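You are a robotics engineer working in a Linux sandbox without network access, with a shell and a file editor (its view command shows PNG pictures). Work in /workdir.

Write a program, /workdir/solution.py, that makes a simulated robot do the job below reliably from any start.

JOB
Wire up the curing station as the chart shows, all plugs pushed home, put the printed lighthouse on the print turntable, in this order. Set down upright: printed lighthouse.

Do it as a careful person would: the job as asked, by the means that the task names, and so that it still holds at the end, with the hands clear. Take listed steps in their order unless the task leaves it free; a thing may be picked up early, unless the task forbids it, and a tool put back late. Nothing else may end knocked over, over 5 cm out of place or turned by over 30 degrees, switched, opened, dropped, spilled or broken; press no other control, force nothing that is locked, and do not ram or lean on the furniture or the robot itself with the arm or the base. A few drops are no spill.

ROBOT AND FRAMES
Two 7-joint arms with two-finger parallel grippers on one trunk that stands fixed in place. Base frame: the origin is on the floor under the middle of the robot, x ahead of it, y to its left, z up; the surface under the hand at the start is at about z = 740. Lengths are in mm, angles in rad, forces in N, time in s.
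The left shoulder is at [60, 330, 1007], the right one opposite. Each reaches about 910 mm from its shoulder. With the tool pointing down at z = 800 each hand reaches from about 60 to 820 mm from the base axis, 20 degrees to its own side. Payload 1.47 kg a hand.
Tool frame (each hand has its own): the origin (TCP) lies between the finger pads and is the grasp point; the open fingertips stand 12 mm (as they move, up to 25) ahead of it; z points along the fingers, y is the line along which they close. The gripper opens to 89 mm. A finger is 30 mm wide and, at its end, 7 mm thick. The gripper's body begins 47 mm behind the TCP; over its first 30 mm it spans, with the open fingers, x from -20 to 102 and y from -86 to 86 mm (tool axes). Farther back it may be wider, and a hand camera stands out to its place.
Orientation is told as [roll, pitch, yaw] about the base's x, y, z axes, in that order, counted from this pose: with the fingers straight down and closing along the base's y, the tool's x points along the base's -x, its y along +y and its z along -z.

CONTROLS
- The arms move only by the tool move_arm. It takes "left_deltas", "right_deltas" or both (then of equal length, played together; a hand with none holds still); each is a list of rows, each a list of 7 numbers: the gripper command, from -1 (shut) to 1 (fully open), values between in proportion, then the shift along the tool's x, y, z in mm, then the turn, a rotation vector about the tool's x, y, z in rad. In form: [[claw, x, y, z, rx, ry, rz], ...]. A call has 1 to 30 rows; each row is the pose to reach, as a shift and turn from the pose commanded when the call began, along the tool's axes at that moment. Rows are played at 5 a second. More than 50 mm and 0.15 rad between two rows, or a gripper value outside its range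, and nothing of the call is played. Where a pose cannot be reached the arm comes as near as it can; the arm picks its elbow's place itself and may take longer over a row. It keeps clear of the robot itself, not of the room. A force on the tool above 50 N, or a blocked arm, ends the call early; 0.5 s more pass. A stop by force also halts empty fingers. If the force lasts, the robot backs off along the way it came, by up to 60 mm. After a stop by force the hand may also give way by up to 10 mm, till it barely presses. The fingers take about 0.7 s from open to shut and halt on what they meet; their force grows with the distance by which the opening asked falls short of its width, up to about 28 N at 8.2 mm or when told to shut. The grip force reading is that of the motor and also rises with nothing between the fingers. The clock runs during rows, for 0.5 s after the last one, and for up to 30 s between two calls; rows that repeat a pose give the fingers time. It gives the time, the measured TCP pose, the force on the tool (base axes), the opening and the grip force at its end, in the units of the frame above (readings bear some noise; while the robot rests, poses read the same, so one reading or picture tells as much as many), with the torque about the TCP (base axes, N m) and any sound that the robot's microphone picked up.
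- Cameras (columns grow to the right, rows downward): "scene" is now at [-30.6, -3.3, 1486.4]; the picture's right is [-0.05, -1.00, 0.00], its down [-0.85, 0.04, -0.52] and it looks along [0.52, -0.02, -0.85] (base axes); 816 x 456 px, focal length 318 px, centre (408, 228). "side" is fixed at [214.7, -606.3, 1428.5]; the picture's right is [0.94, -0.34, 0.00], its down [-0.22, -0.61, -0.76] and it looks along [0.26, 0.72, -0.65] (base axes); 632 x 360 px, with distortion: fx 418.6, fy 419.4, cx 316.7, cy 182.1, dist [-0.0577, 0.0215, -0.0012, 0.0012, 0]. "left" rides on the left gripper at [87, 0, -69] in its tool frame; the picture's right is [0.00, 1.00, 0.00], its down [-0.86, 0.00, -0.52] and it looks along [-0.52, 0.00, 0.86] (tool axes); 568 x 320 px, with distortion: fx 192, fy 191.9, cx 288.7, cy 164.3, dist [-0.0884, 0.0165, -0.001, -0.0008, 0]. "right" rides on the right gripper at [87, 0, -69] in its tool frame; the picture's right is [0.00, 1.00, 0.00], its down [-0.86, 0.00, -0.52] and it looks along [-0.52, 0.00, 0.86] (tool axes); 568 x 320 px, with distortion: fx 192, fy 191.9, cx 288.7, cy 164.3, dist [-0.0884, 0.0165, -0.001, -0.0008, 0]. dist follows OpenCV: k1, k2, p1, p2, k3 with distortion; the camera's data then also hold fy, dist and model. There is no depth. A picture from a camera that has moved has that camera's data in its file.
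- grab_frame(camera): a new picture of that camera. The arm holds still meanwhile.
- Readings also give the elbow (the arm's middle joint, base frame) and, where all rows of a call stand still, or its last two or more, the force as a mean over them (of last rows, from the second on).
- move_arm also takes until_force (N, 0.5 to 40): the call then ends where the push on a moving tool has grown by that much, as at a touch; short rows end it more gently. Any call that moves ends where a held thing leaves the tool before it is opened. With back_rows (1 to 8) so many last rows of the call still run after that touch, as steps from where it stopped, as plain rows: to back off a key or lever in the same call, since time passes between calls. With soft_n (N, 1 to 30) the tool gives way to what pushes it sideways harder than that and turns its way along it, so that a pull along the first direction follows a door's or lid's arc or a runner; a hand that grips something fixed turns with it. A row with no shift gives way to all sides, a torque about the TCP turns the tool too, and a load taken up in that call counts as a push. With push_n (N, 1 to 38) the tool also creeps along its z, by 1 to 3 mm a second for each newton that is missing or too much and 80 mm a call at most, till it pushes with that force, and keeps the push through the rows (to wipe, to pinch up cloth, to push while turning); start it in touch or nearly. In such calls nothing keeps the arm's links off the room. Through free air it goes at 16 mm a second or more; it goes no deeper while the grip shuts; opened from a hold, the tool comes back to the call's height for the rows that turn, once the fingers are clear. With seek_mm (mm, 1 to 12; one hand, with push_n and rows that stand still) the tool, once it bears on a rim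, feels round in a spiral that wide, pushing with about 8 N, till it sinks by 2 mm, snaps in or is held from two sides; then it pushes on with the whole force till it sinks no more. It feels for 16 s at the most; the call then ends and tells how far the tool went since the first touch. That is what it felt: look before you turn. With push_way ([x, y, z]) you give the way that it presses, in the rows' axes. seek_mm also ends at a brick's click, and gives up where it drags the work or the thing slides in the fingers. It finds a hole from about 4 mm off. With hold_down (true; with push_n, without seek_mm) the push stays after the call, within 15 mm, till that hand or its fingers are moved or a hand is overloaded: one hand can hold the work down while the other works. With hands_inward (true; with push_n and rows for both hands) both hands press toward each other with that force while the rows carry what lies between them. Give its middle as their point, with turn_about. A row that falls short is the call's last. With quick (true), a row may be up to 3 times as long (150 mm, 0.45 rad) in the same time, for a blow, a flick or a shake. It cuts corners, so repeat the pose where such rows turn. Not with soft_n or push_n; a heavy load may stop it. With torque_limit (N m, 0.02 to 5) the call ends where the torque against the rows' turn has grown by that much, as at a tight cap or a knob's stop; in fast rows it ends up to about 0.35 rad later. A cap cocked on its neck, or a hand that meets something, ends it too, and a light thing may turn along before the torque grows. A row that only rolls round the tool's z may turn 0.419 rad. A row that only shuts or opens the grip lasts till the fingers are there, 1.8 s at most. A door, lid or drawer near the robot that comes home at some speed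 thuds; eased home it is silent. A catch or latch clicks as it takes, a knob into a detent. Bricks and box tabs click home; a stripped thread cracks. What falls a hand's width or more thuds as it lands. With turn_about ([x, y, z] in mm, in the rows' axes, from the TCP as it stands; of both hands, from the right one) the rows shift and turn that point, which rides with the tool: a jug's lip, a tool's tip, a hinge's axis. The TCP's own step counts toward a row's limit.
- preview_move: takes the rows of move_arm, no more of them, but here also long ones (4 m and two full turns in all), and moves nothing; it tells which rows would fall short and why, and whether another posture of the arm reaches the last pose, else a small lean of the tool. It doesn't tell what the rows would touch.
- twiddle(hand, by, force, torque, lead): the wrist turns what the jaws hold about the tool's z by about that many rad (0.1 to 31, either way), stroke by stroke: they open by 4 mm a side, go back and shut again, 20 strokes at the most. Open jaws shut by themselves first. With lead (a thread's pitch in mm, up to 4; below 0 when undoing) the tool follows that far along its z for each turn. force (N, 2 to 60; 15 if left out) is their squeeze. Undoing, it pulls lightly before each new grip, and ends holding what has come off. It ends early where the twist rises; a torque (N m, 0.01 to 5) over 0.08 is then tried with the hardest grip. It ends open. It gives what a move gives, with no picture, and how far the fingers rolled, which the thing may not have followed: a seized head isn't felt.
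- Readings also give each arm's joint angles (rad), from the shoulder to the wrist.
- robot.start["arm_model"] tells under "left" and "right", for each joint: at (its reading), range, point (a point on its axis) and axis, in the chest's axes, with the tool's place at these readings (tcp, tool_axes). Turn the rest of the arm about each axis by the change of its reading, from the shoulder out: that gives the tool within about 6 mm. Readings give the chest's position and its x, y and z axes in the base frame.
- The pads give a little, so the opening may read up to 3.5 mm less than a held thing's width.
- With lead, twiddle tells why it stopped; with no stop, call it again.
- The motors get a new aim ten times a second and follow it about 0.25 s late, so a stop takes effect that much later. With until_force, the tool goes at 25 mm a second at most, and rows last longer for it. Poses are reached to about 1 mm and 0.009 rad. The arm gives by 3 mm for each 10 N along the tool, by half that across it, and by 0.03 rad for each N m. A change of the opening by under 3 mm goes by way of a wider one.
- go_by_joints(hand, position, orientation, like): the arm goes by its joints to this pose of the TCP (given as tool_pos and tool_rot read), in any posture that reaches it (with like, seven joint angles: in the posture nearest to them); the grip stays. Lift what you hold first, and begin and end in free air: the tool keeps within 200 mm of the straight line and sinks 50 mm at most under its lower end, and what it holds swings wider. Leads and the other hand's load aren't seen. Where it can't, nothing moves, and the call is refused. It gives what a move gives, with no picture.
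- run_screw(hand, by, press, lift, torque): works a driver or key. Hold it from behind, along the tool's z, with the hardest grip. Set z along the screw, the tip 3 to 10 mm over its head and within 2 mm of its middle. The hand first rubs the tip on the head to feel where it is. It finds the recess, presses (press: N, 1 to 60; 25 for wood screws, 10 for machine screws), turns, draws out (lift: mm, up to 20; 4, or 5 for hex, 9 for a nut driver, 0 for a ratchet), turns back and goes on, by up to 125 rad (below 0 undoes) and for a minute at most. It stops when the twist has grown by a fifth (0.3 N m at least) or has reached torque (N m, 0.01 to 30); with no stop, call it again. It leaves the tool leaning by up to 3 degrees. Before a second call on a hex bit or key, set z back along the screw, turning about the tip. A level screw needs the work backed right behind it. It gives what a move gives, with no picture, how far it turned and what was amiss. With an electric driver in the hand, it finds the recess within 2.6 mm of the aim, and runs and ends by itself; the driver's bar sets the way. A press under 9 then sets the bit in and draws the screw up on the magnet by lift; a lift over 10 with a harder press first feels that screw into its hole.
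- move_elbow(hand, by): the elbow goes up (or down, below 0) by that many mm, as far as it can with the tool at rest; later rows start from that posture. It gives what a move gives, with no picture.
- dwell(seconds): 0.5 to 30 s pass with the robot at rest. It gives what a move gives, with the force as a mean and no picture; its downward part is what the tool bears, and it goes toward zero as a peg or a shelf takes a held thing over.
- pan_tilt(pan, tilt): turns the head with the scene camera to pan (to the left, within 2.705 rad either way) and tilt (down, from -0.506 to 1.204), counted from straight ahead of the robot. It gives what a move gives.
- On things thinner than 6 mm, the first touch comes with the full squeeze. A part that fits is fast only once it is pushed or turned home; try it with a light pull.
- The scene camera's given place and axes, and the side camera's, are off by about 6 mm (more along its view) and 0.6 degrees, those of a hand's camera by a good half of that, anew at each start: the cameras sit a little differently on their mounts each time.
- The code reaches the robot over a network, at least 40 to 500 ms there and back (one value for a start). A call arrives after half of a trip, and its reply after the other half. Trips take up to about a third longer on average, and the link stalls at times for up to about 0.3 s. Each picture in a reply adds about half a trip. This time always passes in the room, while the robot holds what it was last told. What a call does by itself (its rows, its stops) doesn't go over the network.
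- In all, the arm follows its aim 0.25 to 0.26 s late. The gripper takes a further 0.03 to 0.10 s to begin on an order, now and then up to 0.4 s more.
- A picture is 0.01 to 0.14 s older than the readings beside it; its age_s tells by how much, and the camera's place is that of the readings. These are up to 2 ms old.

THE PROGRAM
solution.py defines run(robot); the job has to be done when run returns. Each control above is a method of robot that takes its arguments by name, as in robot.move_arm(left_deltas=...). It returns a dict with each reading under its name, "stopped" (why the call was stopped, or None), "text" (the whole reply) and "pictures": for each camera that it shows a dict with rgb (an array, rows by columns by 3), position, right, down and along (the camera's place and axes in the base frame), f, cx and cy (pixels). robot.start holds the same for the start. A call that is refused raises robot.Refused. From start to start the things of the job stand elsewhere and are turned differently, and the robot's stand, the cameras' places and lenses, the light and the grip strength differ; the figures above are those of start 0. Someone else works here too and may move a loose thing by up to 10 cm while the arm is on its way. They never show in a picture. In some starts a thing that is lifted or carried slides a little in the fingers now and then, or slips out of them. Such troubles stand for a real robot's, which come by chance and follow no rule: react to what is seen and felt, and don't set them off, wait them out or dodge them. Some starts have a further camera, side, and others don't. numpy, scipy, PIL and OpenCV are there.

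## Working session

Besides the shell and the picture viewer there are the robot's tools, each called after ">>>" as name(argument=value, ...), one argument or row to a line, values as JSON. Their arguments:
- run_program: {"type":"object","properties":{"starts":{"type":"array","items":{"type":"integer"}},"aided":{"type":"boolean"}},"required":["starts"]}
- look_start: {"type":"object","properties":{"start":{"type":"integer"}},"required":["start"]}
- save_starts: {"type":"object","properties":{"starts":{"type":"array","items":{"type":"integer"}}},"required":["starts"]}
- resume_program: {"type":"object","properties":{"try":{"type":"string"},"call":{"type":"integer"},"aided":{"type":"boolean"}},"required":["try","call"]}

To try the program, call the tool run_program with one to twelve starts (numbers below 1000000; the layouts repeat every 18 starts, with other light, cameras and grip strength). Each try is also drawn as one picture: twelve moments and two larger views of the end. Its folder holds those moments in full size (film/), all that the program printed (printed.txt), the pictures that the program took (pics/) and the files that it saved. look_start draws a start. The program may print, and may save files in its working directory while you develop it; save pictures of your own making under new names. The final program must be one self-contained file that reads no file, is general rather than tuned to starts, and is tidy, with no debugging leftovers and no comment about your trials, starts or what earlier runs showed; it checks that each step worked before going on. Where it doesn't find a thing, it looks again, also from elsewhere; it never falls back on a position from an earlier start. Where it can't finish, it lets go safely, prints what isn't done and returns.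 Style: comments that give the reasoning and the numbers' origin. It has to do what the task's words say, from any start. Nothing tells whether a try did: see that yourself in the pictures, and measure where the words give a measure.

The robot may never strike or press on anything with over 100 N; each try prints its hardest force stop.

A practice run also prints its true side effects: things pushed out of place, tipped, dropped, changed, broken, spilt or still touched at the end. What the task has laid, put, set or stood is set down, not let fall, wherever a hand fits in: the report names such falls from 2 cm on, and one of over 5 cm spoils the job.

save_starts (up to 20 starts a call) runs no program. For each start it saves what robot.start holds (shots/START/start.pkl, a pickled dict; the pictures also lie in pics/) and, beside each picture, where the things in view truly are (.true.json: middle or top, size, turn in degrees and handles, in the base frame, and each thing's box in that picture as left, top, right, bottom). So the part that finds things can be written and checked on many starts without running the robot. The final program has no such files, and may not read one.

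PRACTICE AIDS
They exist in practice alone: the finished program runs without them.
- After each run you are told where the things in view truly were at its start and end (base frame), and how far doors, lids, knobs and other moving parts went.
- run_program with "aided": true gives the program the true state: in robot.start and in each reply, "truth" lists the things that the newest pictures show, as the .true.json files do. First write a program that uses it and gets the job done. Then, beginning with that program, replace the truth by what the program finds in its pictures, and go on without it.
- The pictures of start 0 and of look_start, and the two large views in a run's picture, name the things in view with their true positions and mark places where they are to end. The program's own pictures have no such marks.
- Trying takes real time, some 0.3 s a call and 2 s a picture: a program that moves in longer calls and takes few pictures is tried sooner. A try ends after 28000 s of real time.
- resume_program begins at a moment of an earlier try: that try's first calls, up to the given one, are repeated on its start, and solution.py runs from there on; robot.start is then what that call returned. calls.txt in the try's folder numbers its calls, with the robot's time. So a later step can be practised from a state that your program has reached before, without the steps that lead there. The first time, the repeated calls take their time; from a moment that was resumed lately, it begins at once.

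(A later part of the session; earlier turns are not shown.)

```bash
cd /workdir; ls; wc -l src/*.py; cat src/a_head.py src/b_view.py
```

```text
ba0.py
ba1.py
brief.py
build.py
dev.py
devtail.py
e1.py
geo.py
ins.py
lay.py
lib0.py
lib1.py
mont.py
obs.pkl
old
pics
runs
sh.py
shots
solution.py
src
start0
t.py
t2.py
top.py
tr.py
v
   93 src/a_head.py
  107 src/b_view.py
  130 src/c_station.py
  105 src/d_shapes.py
  108 src/e_bench.py
  118 src/f_grasp.py
  133 src/g_arms.py
  355 src/h_job.py
  133 src/i_tower.py
 1282 total
"""Wire the curing station as its chart shows, then stand the lighthouse on the turntable."""
import itertools
from collections import namedtuple

import cv2
import numpy as np
from scipy import ndimage
from scipy.optimize import least_squares
from scipy.spatial.transform import Rotation

# ---------------------------------------------------------------- the bench and its things (mm)
# The station's boxes are screwed down in one row.  All work is planned in the station's frame:
# origin on the bench under the middle of the timer's front, x into the boxes, y along the row.
# Sizes were measured by triangulation with the hand cameras.
BENCH_Z = 740.0                                 # in the base frame; the sockets refine it
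RING_Z, PIN_Z = 35.2, 35.8                      # height of a socket's ring and of a seated plug
PORT_Y = (69.0, 23.0, -23.0, -69.0)             # timer ports 1 to 4
DEVICE_Y = (290.0, 170.0, -170.0, -290.0)       # the devices' sockets
SOCKET_Y = PORT_Y + DEVICE_Y
RING_RADIUS, HOLE_RADIUS = 11.0, 3.4

# Hue (degrees), chroma (against the white-balanced bench) and allowed hue error of each colour.
# Red and yellow get a narrow gate because the wood of the bench's edge lies between them.
COLOURS = {'red': (2, 0.68, 14), 'yellow': (48, 0.82, 11), 'green': (132, 0.35, 30),
           'blue': (-138, 0.55, 20), 'purple': (-95, 0.30, 17)}
LEADS = ('red', 'yellow', 'green', 'blue')
HANDS = ('left', 'right')
SIDE = {'left': 1.0, 'right': -1.0}
TOOL_DOWN = np.diag([-1.0, 1.0, -1.0])          # tool axes at roll = pitch = yaw = 0
AHEAD, LEFT, UP = np.eye(3)


class Trouble(Exception):
    """A step did not work out; the caller looks again and tries anew."""


def turned(rotvec):
    return Rotation.from_rotvec(rotvec).as_matrix()


def euler(roll, pitch, yaw):
    return Rotation.from_euler('xyz', [roll, pitch, yaw]).as_matrix()


def heading(yaw):
    return np.array([np.cos(yaw), np.sin(yaw), 0.0])


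def wrap(angle):
    return (angle + np.pi) % (2 * np.pi) - np.pi


def norm(vector):
    return float(np.linalg.norm(vector))


class Frame:
    """A place with three axes (the columns of a matrix)."""

    def __init__(self, place=np.zeros(3), axes=np.eye(3)):
        self.place, self.axes = np.array(place, float), axes

    def outer(self, points):
        """Points given in this frame, told in the frame that it stands in."""
        return self.place + np.asarray(points) @ self.axes.T

    def inner(self, points):
        return (np.asarray(points) - self.place) @ self.axes

    def carry(self, frame):
        return Frame(self.outer(frame.place), self.axes @ frame.axes)

    def relate(self, frame):
        return Frame(self.inner(frame.place), self.axes.T @ frame.axes)

    def nudged(self, step):
        """This frame shifted and turned (rotation vector) along its own axes."""
        return self.carry(Frame(step[:3], turned(step[3:])))

    @property
    def yaw(self):
        return float(np.arctan2(self.axes[1, 0], self.axes[0, 0]))

    @property
    def rise(self):
        """The angle by which the x axis points above level."""
        return float(np.arcsin(np.clip(self.axes[2, 0], -1, 1)))


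def level_frame(x, y, z, yaw):
    return Frame([x, y, z], euler(0.0, 0.0, yaw))


# ---------------------------------------------------------------- pictures
class View:
    """One picture with its camera, told in the station's frame."""

    def __init__(self, picture, station=Frame(), mount=np.zeros(6)):
        self.rgb = picture['rgb']
        u, _, v = np.linalg.svd(np.array([picture['right'], picture['down'], picture['along']]).T)
        self.given = Frame(picture['position'], u @ v)
        self.focal = np.array([picture['f'], picture.get('fy', picture['f'])], float)
        self.centre = np.array([picture['cx'], picture['cy']], float)
        self.dist = np.array(picture.get('dist', np.zeros(5)), float)
        self._maps = {}
        self.place_in(station, mount)

    def place_in(self, station, mount=np.zeros(6)):
        """The mount (shift, rotation vector) corrects the camera's given pose."""
        self.camera = station.relate(self.given.nudged(mount))

    def project(self, points):
        """Pixels of points; those behind or far beside the camera fall off the picture."""
        local = self.camera.inner(points)
        depth = np.maximum(local[..., 2], 1e-3)
        x, y = np.clip(local[..., 0] / depth, -3, 3), np.clip(local[..., 1] / depth, -3, 3)
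        k1, k2, p1, p2, k3 = self.dist
        r2 = x * x + y * y
        gain = 1 + r2 * (k1 + r2 * (k2 + r2 * k3))
        bent = np.stack([x * gain + 2 * p1 * x * y + p2 * (r2 + 2 * x * x),
                         y * gain + 2 * p2 * x * y + p1 * (r2 + 2 * y * y)], -1)
        return bent * self.focal + self.centre

    def scale_at(self, point):
        """Pixels per mm."""
        return self.focal[0] / max(self.camera.inner(point)[2], 20.0)

    def at_pixels(self, image, pixels, outside=0.0, how=cv2.INTER_LINEAR):
        flat = pixels.reshape(-1, pixels.shape[-2], 2).astype(np.float32)
        values = cv2.remap(image, flat, None, how, borderMode=cv2.BORDER_CONSTANT, borderValue=(outside,) * 3)
        return values.reshape(pixels.shape[:-1] + image.shape[2:])

    def at_points(self, image, points, outside=0.0, how=cv2.INTER_LINEAR):
        return self.at_pixels(image, self.project(points), outside, how)

    @property
    def balanced(self):
        """The picture scaled so that its grey parts (bench, boxes, wall) are about (1, 1, 1)."""
        if 'balanced' not in self._maps:
            rgb = self.rgb.astype(np.float32)
            pixels = rgb[::3, ::3].reshape(-1, 3)
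            pixels = pixels[pixels.max(1) > 0.5 * np.percentile(pixels.max(1), 80)]
            white = np.median(pixels, 0)
            for spread in (0.2, 0.08):
                scaled = pixels / white
                white = np.median(pixels[np.ptp(scaled, axis=1) < spread * scaled.max(1)], 0)
            self._maps['balanced'] = rgb / white
        return self._maps['balanced']

    def colour(self, name):
        """How much of each pixel has this colour: about 1 on a lit plug, 0 on grey and black."""
        if name not in self._maps:
            hue, full, gate = COLOURS[name]
            r, g, b = np.moveaxis(self.balanced, -1, 0)
            along = ((r - (g + b) / 2) + 0.866j * (g - b)) * np.exp(-1j * np.radians(hue))
            # Faint pixels have a noisy hue, so the gate has a little room of its own there.
            excess = np.abs(along.imag) - np.tan(np.radians(gate)) * along.real - 0.02
            share = np.maximum(along.real, 0) / full * np.clip(1 - excess / 0.04, 0, 1)
            self._maps[name] = share.astype(np.float32)
        return self._maps[name]

    def hidden(self, name):
        """1 where a thing of this colour would not show.

        That is behind the black fingers or another colour, and before a device's coloured ring.
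        """
        if ('hidden', name) not in self._maps:
            others = np.max([self.colour(other) for other in COLOURS if other != name], 0)
            cover = (others > 0.3) | ((self.balanced.max(2) < 0.3) & (self.colour(name) < 0.1))
            cover = (ndimage.binary_dilation(cover, np.ones((3, 3))) & (self.colour(name) < 0.5)).astype(np.float32)
            for y in DEVICE_Y:
                self.paint(cover, ring_at(y) + turned_part((0.0, RING_RADIUS + 1.5)), 1.0)
            self._maps['hidden', name] = cover
        return self._maps['hidden', name]

    def paint(self, image, points, value):
        """Fills the outline of the points' hull, and one more pixel around it."""
        if self.camera.inner(points)[:, 2].min() > 20.0:
            outline = cv2.convexHull(np.round(self.project(points)).astype(np.int32))
            cv2.fillConvexPoly(image, outline, value)
            cv2.polylines(image, [outline], True, value, 2)


def grid(origin, row_axis, rows, column_axis, columns):
    """Points origin + row * row_axis + column * column_axis, as an array of rows by columns."""
    return (np.asarray(origin, float) + np.asarray(rows)[:, None, None] * np.asarray(row_axis)
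            + np.asarray(columns)[None, :, None] * np.asarray(column_axis))


def peak_of(scores):
    """Row, column (to a fraction of a cell) and height of the highest score."""
    row, column = np.unravel_index(np.argmax(scores), scores.shape)
    place = [float(row), float(column)]
    for axis, (index, line) in enumerate(((row, scores[:, column]), (column, scores[row]))):
        if 0 < index < len(line) - 1:
            before, here, after = line[index - 1:index + 2]
            place[axis] += 0.5 * (before - after) / min(before - 2 * here + after, -1e-9)
    return place[0], place[1], float(scores[row, column])
```

```bash
cd /workdir; cat src/h_job.py
```

```text
# ---------------------------------------------------------------- the job
HOVER = 55.0                # over the grip: the camera then has 1.3 px to the mm on the plug
# TCP x, y (to the hand's own side), z, yaw (outward) and lean of the views of the sockets.
CALIBRATION_POSES = ((-150, 150, 140, -0.4, 0.5), (-70, 120, 98, 0.35, 0.1),
                     (-110, -20, 160, -0.2, 0.0), (-90, 60, 98, 0.0, 0.35))
# From the first pose both hand cameras together see the bench from its edge to the sockets.
SURVEY_POSES = ((-175, 120, 175, 0.0, 0.0), (-215, 200, 210, 0.0, 0.0), (-120, 150, 150, 0.0, 0.0))


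def mirrored(hand, x, y, z, yaw, lean):
    return grip_frame([x, SIDE[hand] * y, z], SIDE[hand] * yaw, lean)


def get_bearings(arms):
    """Finds the station for each arm and returns the two sockets of each lead, left one first."""
    for pan, tilt in ((0.0, 0.95), (0.0, 0.75), (0.3, 0.9), (-0.3, 0.9)):
        try:
            arms.move_both({hand: arms.rise(hand) + [arms.parked(hand)] for hand in HANDS})
            arms.robot.pan_tilt(pan=pan, tilt=tilt)
            scene = View(arms.robot.grab_frame(camera='scene')['pictures']['scene'])
            station = find_station(scene)
            rows = read_chart(scene)
            views = {hand: [] for hand in HANDS}
            for hand in HANDS:
                arms.station[hand], arms.opening[hand] = station, 0.0
                for pose in CALIBRATION_POSES:
                    arms.move_alone(hand, mirrored(hand, *pose))
                    views[hand].append(arms.look(hand))
                    if len(views[hand]) == 1:
                        arms.station[hand] = shift_station(views[hand][0], station)
                station, arms.mount[hand] = calibrate(views[hand], arms.station[hand])
                arms.station[hand] = station
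                arms.move(hand, mirrored(hand, -175, 260, 175, 0.0, 0.0))
                dbg(hand, station, arms.mount[hand].round(3))  #dbg
            devices = ring_colours(views['left'] + views['right'])
            return {colour: sorted((port, devices[colour]), reverse=True) for colour, port in zip(rows, PORT_Y)}
        except Trouble as trouble:
            print(f'Looking again: {trouble}.')
    raise Trouble('the station and its chart could not be made out')


# One plug to be taken by one hand: direct to its socket, or else to a better place on the bench.
Step = namedtuple('Step', 'cost hand colour plug socket direct backwards grasp')


class Wiring:
    ROUNDS = 34             # eight plugs, and room for several new tries at each
    PIN_DEPTH = PIN_TIP - PLUG_HALF_LENGTH - 1.0
    CARRY_Z = 85.0          # TCP height at which a held plug passes over the seated ones' cables

    def __init__(self, arms, sockets):
        self.arms, self.sockets = arms, sockets
        self.colours = {y: colour for colour, ys in sockets.items() for y in ys}
        self.filled = set()
        self.setbacks = []      # colour and place of each plug that has been tried

    def missing(self):
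        return [f'the {colour} lead\'s {"timer" if y in PORT_Y else "device"} end'
                for y, colour in self.colours.items() if y not in self.filled]

    def run(self):
        vantage = 0
        for _ in range(self.ROUNDS):
            try:
                survey = self.survey(SURVEY_POSES[vantage % len(SURVEY_POSES)])
                if not self.missing() and self.check_seats():
                    return
                step = self.choose(survey)
                vantage = 0 if step else vantage + 1
                if step:
                    self.take_step(step, survey)
            except Trouble as trouble:
                print(f'Trying anew: {trouble}.')
                self.let_go()
        raise Trouble('the wiring does not come right')

    def survey(self, pose):
        arms = self.arms
        arms.opening.update(left=0.0, right=0.0)        # shut fingers hide the least
        arms.move_both({hand: arms.rise(hand) + [mirrored(hand, *pose)] for hand in HANDS})
        if max(map(arms.gap, HANDS)) > 2.0:
            raise Trouble('a lead hangs in the fingers')
        survey = Survey([arms.look(hand) for hand in HANDS], self.sockets)
        dbg('SURVEY filled', sorted(survey.filled)); dbg_truth(self.arms)  #dbg
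        self.filled = survey.filled
        return survey

    # ------------------------------------------------------------ which plug next
    def pairs(self, survey, colour):
        """Each loose plug of a lead with its socket, so that the lead's legs do not cross."""
        plugs, free = survey.loose[colour], [y for y in self.sockets[colour] if y not in survey.filled]
        if len(plugs) == 2:
            left = np.cross(UP, plugs[0].axes[:, 0] + plugs[1].axes[:, 0]) + LEFT
            plugs = sorted(plugs, key=lambda plug: -plug.place @ left)
        elif plugs:
            free = [min(free, key=lambda y: abs(y - plugs[0].place[1]))]
        return list(zip(plugs, free))

    def upset(self, survey, colour, plug, y):
        """How much harder plugging this one in would make it to get at the others."""
        cost = 0.0
        for name, others in survey.loose.items():
            for other in others:
                if other is plug:
                    continue
                x, aside = other.place[0], other.place[1] - y
                # The cable will hang from the socket and come down on what lies before it.
                cost += np.clip((160 + x) / 80, 0, 1) * np.clip((60 - abs(aside)) / 30, 0, 1)
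                if name == colour:
                    # Its own other leg is best left well to its proper side, but not dragged.
                    apart = aside if y == self.sockets[colour][1] else -aside
                    cost += np.clip((80 - apart) / 50, 0, 2) + max(np.hypot(x, aside) - 180, 0) / 150
        return cost + 0.4 * (len(survey.loose[colour]) == 2)

    def choose(self, survey):
        """The least troublesome step that an arm can make."""
        arms, steps = self.arms, []
        for colour in LEADS:
            for plug, y in self.pairs(survey, colour):
                around = Surroundings(survey.views, plug)
                direct, aside, backwards = around.grasp(lean_at(y)), around.grasp(LEAN), around.grasp(LEAN, True)
                tried = sum(name == colour and norm(place - plug.place) < 25 for name, place in self.setbacks)
                upset = self.upset(survey, colour, plug, y)
                dbg('   option', colour, y, 'grasp', round(direct.cost, 2), 'upset', round(upset, 2), 'tried', tried)  #dbg
                for hand in HANDS:
                    far = np.maximum(arms.stretch(hand, [plug.place, seat(y).place]) - 500, 0) / 500
                    base = 1.5 * tried + far[0] + max(-SIDE[hand] * plug.yaw - 0.6, 0)
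                    steps += [Step(base + direct.cost + upset + far[1], hand, colour, plug, y, True, False, direct),
                              Step(base + aside.cost + 5.0, hand, colour, plug, y, False, False, aside),
                              Step(base + backwards.cost + 7.0, hand, colour, plug, y, False, True, backwards)]
        for step in sorted(steps, key=lambda step: step.cost):
            grip = step.grasp.grip
            if np.isfinite(step.cost) and arms.stretch(step.hand, grip.place) < 780:
                end = grip_for(seat(step.socket, -3.0) if step.direct else self.free_spot(survey, step), grip.relate(step.plug))
                way = [at_height(grip, TRAVEL_Z), step.grasp.entry, grip, raised(end, 30.0), end]
                if arms.stretch(step.hand, end.place) < 800 and arms.reaches(arms.alone(step.hand, way)):
                    return step
        return None

    def free_spot(self, survey, step):
        """Where to lay a plug down: on bare bench, pin towards the boxes, near its socket."""
        points = bench_level(PLUG_HALF_WIDTH)
        x, y = points[..., 0], points[..., 1]
        score = np.minimum(room_on_bench(survey.views), 45.0) - 0.08 * np.abs(y - step.socket) - 0.05 * np.abs(x + 110)
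        score -= np.maximum([self.arms.stretch(step.hand, points) - 700, x + 80, -240 - x, np.abs(y) - 310], 0).sum(0)
        ends = [plug.place for plug in survey.loose[step.colour] if plug is not step.plug]
        for end in ends + [seat(at).place for at in self.sockets[step.colour] if at in survey.filled]:
            # The cable is 400 mm long and needs some of that for its bends.
            apart = np.linalg.norm(points - end, axis=2)
            score -= np.maximum(apart - 270, 0) + 0.5 * np.maximum(90 - apart, 0)
        return Frame(points[np.unravel_index(score.argmax(), score.shape)])

    # ------------------------------------------------------------ one plug
    def take_step(self, step, survey):
        dbg('STEP', step.hand, step.colour, step.plug, 'to', step.socket, '' if step.direct else 'ASIDE', 'cost', round(step.cost, 2))  #dbg
        self.setbacks.append((step.colour, step.plug.place))
        plug, views = self.sight_plug(step, survey)
        grasp = Surroundings(views, plug).grasp(lean_at(step.socket) if step.direct else LEAN, step.backwards)
        if not np.isfinite(grasp.cost):
            raise Trouble(f'the {step.colour} plug lies too near the boxes')
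        dbg('   grasp', round(grasp.cost, 2), grasp.opening, plug.relate(grasp.entry), 'covered', grasp.covered)  #dbg
        held = self.pick_plug(step.hand, step.colour, plug, grasp)
        if not (step.direct and self.plug_in(step.hand, held, step.socket)):
            self.lay_down(step.hand, grip_for(self.free_spot(survey, step), held))

    def sight_plug(self, step, survey):
        """Brings the hand over the plug; returns the plug's frame as seen from near, and the views."""
        arms, hand, colour = self.arms, step.hand, step.colour
        arms.opening[hand] = PLUG_OPENING
        hover = raised(step.grasp.grip, HOVER)
        arms.move_alone(hand, at_height(hover, TRAVEL_Z), hover)
        near = [arms.look(hand)]
        plug = fit_shape(near, colour, PLUG, step.plug, (6, 6, 0, 0, 0, 0.2), (9.0, 3.5))
        if likeness(near, colour, PLUG, plug) < 0.66 or norm(plug.place - step.plug.place) > 9.0:
            raise Trouble(f'the {colour} plug is no longer where it was')

        def lies_flat():
            return plug.place[2] < PLUG_HALF_WIDTH + 1.3 and abs(plug.rise) < 0.06

        plug = fit_shape(survey.views + near, colour, PLUG, plug, (3, 3, 3, 0, 0.1, 0.1), (3.5,))
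        dbg('   3 views', plug); dbg_truth(self.arms, colour)  #dbg
        if not lies_flat():
            # It may rest on a cable; a second near view, from the side, tells its height and tilt.
            beside = [raised(shifted(hover, way * 70.0 * hover.axes[:, 1]), 10.0) for way in (-1, 1)]
            arms.move(hand, min(beside, key=lambda frame: frame.place[0] + 0.3 * arms.stretch(hand, frame.place)))
            near.append(arms.look(hand))
            arms.move(hand, hover)
            plug = fit_shape(near, colour, PLUG, plug, (3, 3, 3, 0, 0.1, 0.1), (3.5,))
            dbg('   2 near views', plug)  #dbg
        if lies_flat():
            flat = level_frame(*plug.place[:2], PLUG_HALF_WIDTH, plug.yaw)
            plug = fit_shape(near, colour, PLUG, flat, (3, 3, 0, 0, 0, 0.1), (3.5,))
        return plug, survey.views + near

    def pick_plug(self, hand, colour, plug, grasp):
        """Takes the plug off the bench and returns its frame in the grip."""
        arms, grip = self.arms, grasp.grip
        arms.opening[hand] = grasp.opening
        arms.move(hand, at_height(grasp.entry, arms.grip(hand).place[2]), raised(grasp.entry, 24.0), step=15.0)
        if arms.move(hand, grasp.entry, step=4.0, until_force=4.0):
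            if arms.grip(hand).place[2] > grasp.entry.place[2] + 5.0:
                raise Trouble(f'the fingers met something over the {colour} plug')
            # They stand on a cable; a little higher they let it lie and still reach the plug.
            grip = at_height(grip, arms.grip(hand).place[2] + 1.0)
            arms.move(hand, at_height(grasp.entry, grip.place[2]), step=4.0)
        if norm((grip.place - grasp.entry.place)[:2]) > 3.0:
            arms.move(hand, grip, step=4.0, until_force=6.0)

        # The plug may have been nudged on the way, so the last word is that of a new picture.
        for corrections in range(3):
            view, here = arms.look(hand), arms.grip(hand)
            now = fit_shape([view], colour, PLUG, plug, (6, 4, 0, 0, 0, 0.2))
            wanted = at_height(now.carry(plug.relate(grip)), here.place[2])
            miss = here.relate(wanted)
            dbg('   before closing', now, round(likeness([view], colour, PLUG, now), 2), 'miss', miss)  #dbg
            if likeness([view], colour, PLUG, now) < 0.6 or abs(miss.place[1]) > 7.0 or abs(miss.yaw) > 0.5:
                raise Trouble(f'the {colour} plug is not between the fingers')
            if abs(miss.place[0]) < 2.5:
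                break
            if corrections == 2:
                raise Trouble(f'the {colour} plug gives way before the fingers')
            arms.move(hand, wanted, step=4.0, until_force=6.0)
        # The body is 14 mm wide.  A first closing to just that finds a stray cable without crushing it.
        for opening in (13.0, 0.0):
            arms.set_fingers(hand, opening)
            if not 12.5 < arms.gap(hand) < 14.8:
                raise Trouble(f'the fingers did not close on the {colour} plug alone')

        # Closing centres the plug and turns it into line; its place along the fingers stays.
        here = arms.grip(hand)
        held = here.relate(now)
        held = Frame(held.place * [1, 0, 1], euler(0.0, -held.rise, np.pi * (held.axes[0, 0] < 0)))
        way = [raised(here, 4.0)]
        if grasp.covered:       # the nose is drawn out from under the cable before it is lifted
            way.append(shifted(way[0], -35.0 * heading(here.yaw)))
        arms.move(hand, *way, at_height(way[-1], self.CARRY_Z), step=12.0)
        return held

    def plug_in(self, hand, held, y):
        """Carries the held plug to its socket and pushes it home; False if it is still in the hand."""
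        arms, colour = self.arms, self.colours[y]
        before = grip_for(seat(y, self.PIN_DEPTH + 28.0), held)
        # Turning near the boxes would swing the hand against them.
        clear = shifted(before, -20.0 * AHEAD)
        arms.move(hand, at_height(clear, self.CARRY_Z), before, step=20.0)
        if arms.gap(hand) < 11.0:
            raise Trouble(f'the {colour} plug slipped out of the fingers')
        view, here = arms.look(hand), arms.grip(hand)
        now = fit_shape([view], colour, PLUG, here.carry(held), (4, 0.5, 0, 0, 0, 0))
        dbg('   in hand', held, 'slip', here.carry(held).relate(now), round(likeness([view], colour, PLUG, now), 2)); dbg_truth(self.arms, colour, hand)  #dbg
        if likeness([view], colour, PLUG, now) < 0.6 or norm(here.carry(held).place - now.place) > 5.0:
            print(f'The {colour} plug has shifted in the fingers.')
            return False
        held = here.relate(now)

        def out():
            """How far the plug is out of home, if it has kept its place in the fingers."""
            return seat(y).place[0] - arms.grip(hand).outer(held.place)[0]

        arms.heard = ''
        if not arms.move(hand, grip_for(seat(y, self.PIN_DEPTH + 5.0), held), step=5.0, until_force=8.0):
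            # Firm enough for the catch, but a pin that meets the rim does not shift the plug in the grip.
            arms.move(hand, grip_for(seat(y, self.PIN_DEPTH + 2.0), held), grip_for(seat(y, -9.0), held),
                      step=2.0, until_force=15.0)
            if 'snap' not in arms.heard:
                dbg('   SEEK from', round(out(), 1))  #dbg
                arms.ease(hand)
                arms.seek(hand)
            arms.ease(hand)
        snapped, left_out = 'snap' in arms.heard, out()
        dbg('   home', snapped, 'depth', round(left_out, 1))  #dbg
        if not snapped and left_out > 4.0:
            print(f'The {colour} plug did not go in.')
            arms.move(hand, shifted(arms.grip(hand), -45.0 * AHEAD), step=8.0)
            return False
        self.release(hand, PLUG_OPENING)
        if not snapped or left_out > 2.5:
            self.check_seat(hand, arms.look(hand), y)
        return True

    def release(self, hand, opening):
        self.arms.set_fingers(hand, opening)
        self.arms.move(hand, raised(self.arms.grip(hand), 45.0), step=20.0)

    def drop_off(self, hand):
        """Lets go on the bench.  The cable turns a freed plug, which then jams between narrow fingers."""
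        arms, low = self.arms, self.arms.grip(hand)
        for opening in (45.0, 70.0):
            self.release(hand, opening)
            arms.set_fingers(hand, 9.0)
            if arms.gap(hand) < 11.0:
                return
            arms.move(hand, low, step=5.0, until_force=3.0)
        self.release(hand, 70.0)

    def lay_down(self, hand, grip):
        arms = self.arms
        arms.move(hand, at_height(arms.grip(hand), self.CARRY_Z), at_height(grip, self.CARRY_Z), raised(grip, 22.0), step=20.0)
        arms.move(hand, raised(grip, -3.0), step=4.0, until_force=3.0)
        self.drop_off(hand)

    def let_go(self):
        """After a setback: lays a plug that is still held on the bench and lifts the hands."""
        arms = self.arms
        for hand in HANDS:
            here = arms.grip(hand)
            try:
                if arms.opening[hand] == 0.0 and arms.gap(hand) > 2.0 and here.place[2] > 45.0:
                    clear = shifted(here, min(-90.0 - here.place[0], 0.0) * AHEAD)
                    arms.move(hand, clear, step=10.0)
                    arms.move(hand, at_height(clear, tip_drop(here.rise) + DEEP), step=5.0, until_force=3.0)
                    self.drop_off(hand)
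                elif here.place[2] < 45.0 and here.place[0] < -50.0:
                    self.drop_off(hand)
                elif here.place[2] < self.CARRY_Z:
                    self.release(hand, PLUG_OPENING)
            except Trouble as trouble:
                print(f'While letting go: {trouble}.')

    # ------------------------------------------------------------ are they home?
    def check_seat(self, hand, view, y):
        """Tells whether the view shows the plug home; if not, it is pushed in again."""
        arms, colour = self.arms, self.colours[y]
        plug = fit_shape([view], colour, PLUG, seat(y), (4, 1, 0, 0, 0, 0.05))
        out = seat(y).place[0] - plug.place[0]
        dbg('   seat', colour, y, 'out', round(out, 2), plug, round(likeness([view], colour, PLUG, plug), 2))  #dbg
        if likeness([view], colour, PLUG, plug) < 0.5:
            raise Trouble(f'the {colour} plug is not in its socket')
        if out < 1.5:
            return True
        print(f'Pushing the {colour} plug home again.')
        grip = plug_grip(seat(y, min(out, 4.0) + 1.0), lean_at(y))
        arms.opening[hand] = PLUG_OPENING
        arms.move(hand, at_height(grip, arms.grip(hand).place[2]), raised(grip, 26.0), step=20.0)
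        if arms.move(hand, grip, step=4.0, until_force=4.0):
            raise Trouble(f'the fingers met something beside the {colour} plug')
        arms.set_fingers(hand, 0.0)
        arms.move(hand, shifted(grip, 20.0 * AHEAD), step=2.0, until_force=20.0)
        arms.ease(hand)
        self.release(hand, PLUG_OPENING)
        return False

    def check_seats(self):
        """Looks at every plug from near, since a pull on a cable can draw one out a little."""
        arms, sound = self.arms, True
        arms.opening.update(left=0.0, right=0.0)
        for ys in np.reshape(sorted(self.colours, reverse=True), (-1, 2)):
            hand = min(HANDS, key=lambda hand: arms.stretch(hand, ring_at(ys.mean())))
            arms.move_alone(hand, grip_frame([-50.0, ys.mean(), TRAVEL_Z], 0.0, LEAN), grip_frame([-50.0, ys.mean(), 105.0], 0.0, LEAN))
            view = arms.look(hand)
            dbg_truth(self.arms)  #dbg
            sound &= all([self.check_seat(hand, view, y) for y in ys])
        return sound
```

```bash
cd /workdir; cat src/c_station.py src/d_shapes.py src/e_bench.py
```

```text
# ---------------------------------------------------------------- the station and its chart
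def ring_at(y):
    return np.array([0.0, y, RING_Z])


def find_station(view):
    """The station's frame, roughly, from its four coloured socket rings in a scene picture."""
    step = 3.0
    view.place_in(Frame())
    xs, ys = np.arange(350.0, 900.0, step), np.arange(-750.0, 750.0, step)
    points = grid((BENCH_Z + RING_Z) * UP, AHEAD, xs, LEFT, ys)
    spots = []
    for name in LEADS:
        top = view.at_points(view.colour(name), points)
        spots.append(cv2.GaussianBlur(top, None, 1.5) - 2 * cv2.GaussianBlur(top, None, 7.0))
    spots = ndimage.maximum_filter(np.array(spots), (1, 3, 3))
    best = (0.0, None)
    for yaw in np.radians(np.arange(-12.0, 12.5, 0.5)):
        slots = np.array([np.roll(spots, (round(y * np.sin(yaw) / step), round(-y * np.cos(yaw) / step)), (1, 2))
                          for y in DEVICE_Y]).clip(0, 0.6)
        # Each slot holds a ring and each colour fills a slot; the weakest of them counts most.
        both = np.concatenate([slots.max(0), slots.max(1)])
        row, column, score = peak_of(cv2.GaussianBlur(both.min(0) + 0.2 * both.mean(0), None, 1.0))
        if score > best[0]:
            best = (score, level_frame(xs[0] + step * row, ys[0] + step * column, BENCH_Z, yaw))
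    if best[0] < 0.2:
        raise Trouble('the station is not in sight')
    view.place_in(best[1])
    return best[1]


def read_chart(view):
    """The leads' colours in the order of the chart's rows, which is that of ports 1 to 4."""
    step = 2.0
    # The chart leans behind the boxes; on an upright plane near it each lead is a long level bar.
    points = grid(150.0 * AHEAD, UP, np.arange(310.0, -10.0, -step), LEFT, np.arange(-330.0, 330.0, step))
    rows = {}
    for name in LEADS:
        drawn = ndimage.maximum_filter(view.at_points(view.colour(name), points), (5, 1))
        bar = ndimage.percentile_filter(drawn, 10, (1, 45))
        row, _, strength = peak_of(cv2.GaussianBlur(bar, None, 2.0))
        if strength < 0.2:
            raise Trouble(f'the chart\'s {name} row is not in sight')
        rows[name] = row * step
    if np.diff(sorted(rows.values())).min() < 20.0:
        raise Trouble('the chart\'s rows cannot be told apart')
    return sorted(LEADS, key=rows.get)


def ring_match(view, depth, low_y, high_y, reach):
    """Likeness to a socket (dark hole, mid-tone ring, white face) over the plane x = depth."""
    step, half = 0.5, 29
    radius = np.hypot(*np.mgrid[-half:half + 1, -half:half + 1]) * step
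    pattern = np.clip(radius - HOLE_RADIUS + 0.5, 0, 1) + np.clip(radius - RING_RADIUS + 0.5, 0, 1)
    margin = reach + half * step
    zs, ys = RING_Z + np.arange(-margin, margin + step, step), np.arange(low_y - margin, high_y + margin + step, step)
    front = view.at_points(view.balanced.min(2), grid(depth * AHEAD, UP, zs, LEFT, ys), how=cv2.INTER_CUBIC)
    return cv2.matchTemplate(front, pattern.astype(np.float32), cv2.TM_CCOEFF_NORMED), zs[half:-half], ys[half:-half]


def shift_station(view, station):
    """The rough station moved so that its eight sockets fall on the rings in a hand's picture."""
    view.place_in(station)
    shifts = np.arange(-36.0, 37.0)
    best = (0.0, None)
    for depth in shifts[::6]:
        scores, _, ys = ring_match(view, depth, min(SOCKET_Y) + shifts[0], max(SOCKET_Y) + shifts[-1], 12.0)
        line = ndimage.maximum_filter1d(np.maximum(scores.max(0) - 0.6, 0), 9)
        total = ndimage.gaussian_filter1d(sum(np.interp(shifts + y, ys, line) for y in SOCKET_Y), 2)
        if total.max() > best[0]:
            best = (total.max(), station.carry(Frame([depth, shifts[total.argmax()], 0.0])))
    if best[0] < 1.0:
        raise Trouble('the sockets are not in sight')
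    return best[1]


def rings_seen(view, reach=14.0):
    """Where on the plane of the fronts each socket shows that is clear in the picture."""
    found = {}
    for y in SOCKET_Y:
        scores, zs, ys = ring_match(view, 0.0, y, y, reach)
        row, column, score = peak_of(scores)
        if score > 0.88:
            found[y] = np.array([0.0, np.interp(column, range(len(ys)), ys), np.interp(row, range(len(zs)), zs)])
    return found


def calibrate(views, station):
    """The station's frame and the camera's mount that agree with all sightings by one hand.

    A hand camera's given pose is some mm off.  Views with the hand turned and leaned differently
    tell that error from the station's place.  Each arm gets its own frame, which takes up the
    errors of that arm.
    """
    sightings = []
    for view in views:
        view.place_in(station)
        found = rings_seen(view)
        if found:
            sightings.append((view, [ring_at(y) for y in found], view.project(list(found.values()))))
    if sum(len(rings) for _, rings, _ in sightings) < 12:
        raise Trouble('too few sockets were seen')
    spread = np.array([4.0] * 3 + [0.007] * 3)      # the stated mounting error, mm and rad

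    def misses(x):
        for view in views:
            view.place_in(level_frame(*x[:4]), x[4:] * spread)
        parts = [(view.project(rings) - pixels).ravel() for view, rings, pixels in sightings]
        return np.concatenate(parts + [0.15 * x[4:]])

    start = np.concatenate([station.place, [station.yaw], np.zeros(6)])
    best = least_squares(misses, start, x_scale='jac', loss='soft_l1', f_scale=0.3).x
    if np.median(np.abs(misses(best))) > 0.4:       # px; a right match leaves about 0.1
        raise Trouble('the sightings of the sockets disagree')
    return level_frame(*best[:4]), best[4:] * spread


def ring_colours(views):
    """Which device socket belongs to each lead: its ring has the lead's colour."""
    angles = np.linspace(0, 2 * np.pi, 16, endpoint=False)[:, None]
    points = np.array([ring_at(y) + 7.5 * (np.cos(angles) * UP + np.sin(angles) * LEFT) for y in DEVICE_Y])
    devices = {}
    for name in LEADS:
        shares = np.max([np.median(v.at_points(v.colour(name), points), 1) for v in views], 0)
        if shares.max() < 0.4:
            raise Trouble(f'no device has a {name} socket')
        devices[name] = DEVICE_Y[int(shares.argmax())]
    return devices


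# ---------------------------------------------------------------- shapes fitted to pictures
def rounded_box(half, radius):
    """Points whose hull is a box with rounded edges."""
    ways = [way for way in itertools.product((0, 1), repeat=3) if any(way)]
    corner = np.array([np.array(half) - radius + radius * np.array(way) / norm(way) for way in ways])
    return np.concatenate([corner * signs for signs in itertools.product((-1, 1), repeat=3)])


def turned_part(*profile):
    """Points whose hull is a solid of revolution about x, from pairs of x and radius."""
    angles = np.linspace(0, 2 * np.pi, 14, endpoint=False)
    return np.array([[x, radius * np.cos(a), radius * np.sin(a)] for x, radius in profile for a in angles])


class Shape:
    """Convex parts in a thing's own frame.  A tail is drawn, but its surroundings are not judged."""

    def __init__(self, parts, tail=()):
        self.parts, self.drawn = list(parts), list(parts) + list(tail)


# A plug's frame: origin in the middle of its body, x towards the pin.  Behind the body come the
# tapered strain relief and the cable.  The grey pin does not show against the bench.
PLUG_HALF_LENGTH, PLUG_HALF_WIDTH, PIN_TIP = 13.0, 7.0, 24.0
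PLUG = Shape([rounded_box((PLUG_HALF_LENGTH, PLUG_HALF_WIDTH, PLUG_HALF_WIDTH), 2.0),
              turned_part((-13.0, 4.0), (-24.0, 2.5))], [turned_part((-24.0, 1.8), (-40.0, 1.8))])


# The lighthouse's frame: origin under its base, x up its axis.  Base, tower, gallery and roof.
TOWER = Shape([turned_part((0.0, 16.0), (6.0, 16.0)), turned_part((6.0, 12.0), (36.0, 9.5)),
               turned_part((35.0, 10.0), (39.0, 13.0), (43.0, 13.0)), turned_part((50.0, 9.0), (60.0, 0.5))])
UPRIGHT = euler(0.0, -np.pi / 2, 0.0)


def depth_inside(view, parts, frame, pixels):
    """How many px each pixel lies inside the outline of the parts (below 0: outside)."""
    depths = []
    for part in parts:
        corners = view.project(frame.outer(part))
        corners = corners[cv2.convexHull(corners.astype(np.float32), returnPoints=False).ravel()]
        edges = np.roll(corners, -1, 0) - corners
        normals = edges[:, ::-1] * (-1, 1) / np.maximum(np.linalg.norm(edges, axis=1), 1e-9)[:, None]
        depths.append((pixels @ normals.T - (corners * normals).sum(1)).min(1))
    return np.max(depths, 0)


class Patch:
    """The pixels of a view on and around a thing, without those where it may be hidden."""

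    def __init__(self, view, colour, shape, frame, margin):
        self.view, self.shape = view, shape
        self.scale = view.scale_at(frame.place)
        reach = margin * self.scale + 1.0
        corners = view.project(frame.outer(np.concatenate(shape.parts)))
        size = np.array(view.rgb.shape[1::-1])
        low = np.clip(corners.min(0) - reach, 0, size).astype(int)
        high = np.clip(corners.max(0) + reach + 1, 0, size).astype(int)
        pixels = np.mgrid[low[0]:high[0], low[1]:high[1]].reshape(2, -1).T
        pixels = pixels[view.hidden(colour)[pixels[:, 1], pixels[:, 0]] == 0]
        self.pixels = pixels[depth_inside(view, shape.parts, frame, pixels) > -reach]
        rows, columns = self.pixels[:, 1], self.pixels[:, 0]
        amount = view.colour(colour)[rows, columns]
        purity = amount / np.maximum(view.balanced[rows, columns].max(1), 0.15)
        lit, pure = np.percentile([amount, purity], 92, axis=1) if len(amount) else (1.0, 1.0)
        # Side faces have about 0.6 of the lit faces' colour; in deep shade only its purity is left.
        self.seen = np.maximum(amount / (0.65 * np.clip(lit, 0.5, 1.1)), (purity / max(pure, 0.8) - 0.5) / 0.35).clip(0, 1)
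        self.area = cv2.contourArea(cv2.convexHull(corners.astype(np.float32)))

    def drawn(self, frame):
        depth = depth_inside(self.view, self.shape.drawn, frame, self.pixels)
        return 0.5 + 0.5 * np.tanh((depth + 0.2) / 1.1)     # the lens blurs edges by about 1 px


def likeness(views, colour, shape, frame):
    """Near 1 where the shape is filled with the colour and has none around it in the worst view."""
    scores = []
    for view in views:
        patch = Patch(view, colour, shape, frame, 4.0)
        drawn = patch.drawn(frame)
        if drawn.sum() > 0.3 * patch.area > 0:
            inside, outside = np.maximum(drawn - 0.5, 0), np.maximum(0.2 - drawn, 0)
            scores.append(inside @ patch.seen / (inside.sum() + 1e-9) - 0.7 * outside @ patch.seen / (outside.sum() + 1e-9))
    return float(min(scores, default=0.0))


def fit_shape(views, colour, shape, start, spread, margins=(6.0, 3.5)):
    """The frame near start whose outline fits the views best.

    spread tells how far it may shift (mm) and turn (rad) along its own axes; 0 holds it.
    """
    free = np.diag(np.array(spread, float))[np.array(spread) > 0]
    found = np.zeros(len(free))
    for margin in margins:
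        patches = [Patch(view, colour, shape, start.nudged(found @ free), margin) for view in views]

        def misses(x):
            trial = start.nudged(x @ free)
            return np.concatenate([patch.drawn(trial) - patch.seen for patch in patches] + [0.7 * x])

        # An offset keeps the solver's steps and its first trust region from shrinking near zero.
        found = least_squares(lambda x: misses(x - 1.0), found + 1.0, diff_step=0.01, xtol=2e-3, ftol=1e-3,
                              max_nfev=20).x - 1.0
    return start.nudged(found @ free)


# ---------------------------------------------------------------- what lies on the bench
CELL = 2.0
BENCH_XS, BENCH_YS = np.arange(-330.0, 0.0, CELL), np.arange(-440.0, 440.0, CELL)


def bench_level(z):
    return grid(z * UP, AHEAD, BENCH_XS, LEFT, BENCH_YS)


def agreed(views, colours, points, without=None):
    """For each colour, how well all views that see the points agree that it is there.

    A plug's frame given as without is left out.
    """
    shares, hidden = [], []
    for view in views:
        pixels = view.project(points)
        blank = np.zeros(view.rgb.shape[:2], np.float32)
        for part in PLUG.parts if without is not None else ():
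            view.paint(blank, without.outer(part), 1.0)
        shares.append([view.at_pixels(view.colour(name), pixels) for name in colours])
        hidden.append([view.at_pixels(np.maximum(view.hidden(name), blank), pixels, 1.0) for name in colours])
    shares, hidden = np.array(shares), np.array(hidden)
    return np.minimum(np.maximum(shares, hidden).min(0), (shares * (1 - hidden)).max(0))


def blobs(layers, heights, blur, count):
    """The middles of the thickest patches in maps of one colour at several heights."""
    # One view alone cannot tell the height, so the lowest is preferred.
    scores = np.array([cv2.GaussianBlur(layer, None, blur / CELL) - 0.003 * z for layer, z in zip(layers, heights)])
    best = scores.max(0)
    rows, columns = np.nonzero((best == ndimage.maximum_filter(best, 11)) & (best > 0.2))
    peaks = sorted(zip(rows, columns), key=lambda cell: -best[cell])[:count]
    return [np.array([BENCH_XS[row], BENCH_YS[column], heights[scores[:, row, column].argmax()]])
            for row, column in peaks]


def plug_near(views, colour, place):
    """The plug that best explains a blob, and its likeness."""
    yaws = np.radians(np.arange(-180.0, 180.0, 20.0))
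    rough = np.array([likeness(views, colour, PLUG, level_frame(*place, yaw)) for yaw in yaws])
    if rough.max() < 0.3:
        return None, 0.0
    # The body looks the same from both ends; after the fit the strain relief tells them apart.
    fits = [fit_shape(views, colour, PLUG, level_frame(*place, yaws[rough.argmax()] + turn), (6, 6, 3, 0, 0.1, 0.3))
            for turn in (0.0, np.pi)]
    return max(((fit, likeness(views, colour, PLUG, fit)) for fit in fits), key=lambda pair: pair[1])


def seat(y, out=0.0):
    """The frame of a plug that is this far out of home; at home its body is 1 mm off the front."""
    return Frame([-PLUG_HALF_LENGTH - 1.0 - out, y, PIN_Z])


class Survey:
    """The plugs as two or more views show them: the filled sockets and the loose plugs by colour."""

    def __init__(self, views, sockets):
        self.views = views
        self.filled = {y for colour in LEADS for y in sockets[colour]
                       if max(likeness(views, colour, PLUG, seat(y, out)) for out in (0.0, 4.0)) > 0.55}
        heights = (7.0, 13.0, 20.0, 28.0, 36.0, 46.0)
        layers = np.array([agreed(views, LEADS, bench_level(z)) for z in heights])
        self.cover = dict(zip(LEADS, layers.max(0) > 0.3))
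        self.loose = {}
        for index, colour in enumerate(LEADS):
            taken = [seat(y).place for y in sockets[colour] if y in self.filled]
            wanted, found = 2 - len(taken), []
            for place in blobs(layers[:, index], heights, 4.0, 7):
                if sum(score > 0.8 for score, _ in found) >= wanted:
                    break
                if all(norm(place - other) > 13.0 for other in taken):
                    plug, score = plug_near(views, colour, place)
                    if score > 0.55 and all(norm(plug.place - other) > 12.0 for other in taken):
                        found.append((score, plug))
                        taken.append(plug.place)
            self.loose[colour] = [plug for _, plug in sorted(found, key=lambda pair: -pair[0])[:wanted]]
            for score, plug in found: dbg('  ', colour, plug, round(score, 2))  #dbg


def room_on_bench(views):
    """For each cell of the bench, the distance to the nearest thing that is not plain grey."""
    points = bench_level(3.0)
    taken = []
    for view in views:
        odd = (np.ptp(view.balanced, axis=2) > 0.17) | (view.balanced.max(2) < 0.3)
        taken.append(view.at_points(odd.astype(np.float32), points, 1.0) > 0.3)
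    return CELL * ndimage.distance_transform_edt(~np.all(taken, 0))


def find_tower(views):
    """The lighthouse's frame, standing or lying, or None."""
    heights = (15.0, 28.0)
    layers = [agreed(views, ['purple'], bench_level(z))[0] for z in heights]
    fits = []
    for x, y, _ in blobs(layers, heights, 7.0, 2):
        fits.append(fit_shape(views, 'purple', TOWER, Frame([x, y, 0.0], UPRIGHT), (0, 15, 15, 0, 0, 0), (14, 8, 4)))
        if likeness(views, 'purple', TOWER, fits[-1]) > 0.78:
            break
        # Lying, it rests on the rims of its base and its gallery.
        lying = [level_frame(x, y, 14.5, yaw).nudged([-24.0, 0, 1.5, 0, 0.07, 0]) for yaw in np.arange(0, 6.2, 0.52)]
        lying.sort(key=lambda frame: -likeness(views, 'purple', TOWER, frame))
        fits += [fit_shape(views, 'purple', TOWER, frame, (12, 12, 0, 0, 0, 0.3), (10, 4)) for frame in lying[:3]]
    scores = [likeness(views, 'purple', TOWER, fit) for fit in fits]
    dbg('   tower', [(fit, round(score, 2)) for fit, score in zip(fits, scores)])  #dbg
    return fits[np.argmax(scores)] if max(scores, default=0.0) > 0.62 else None
```

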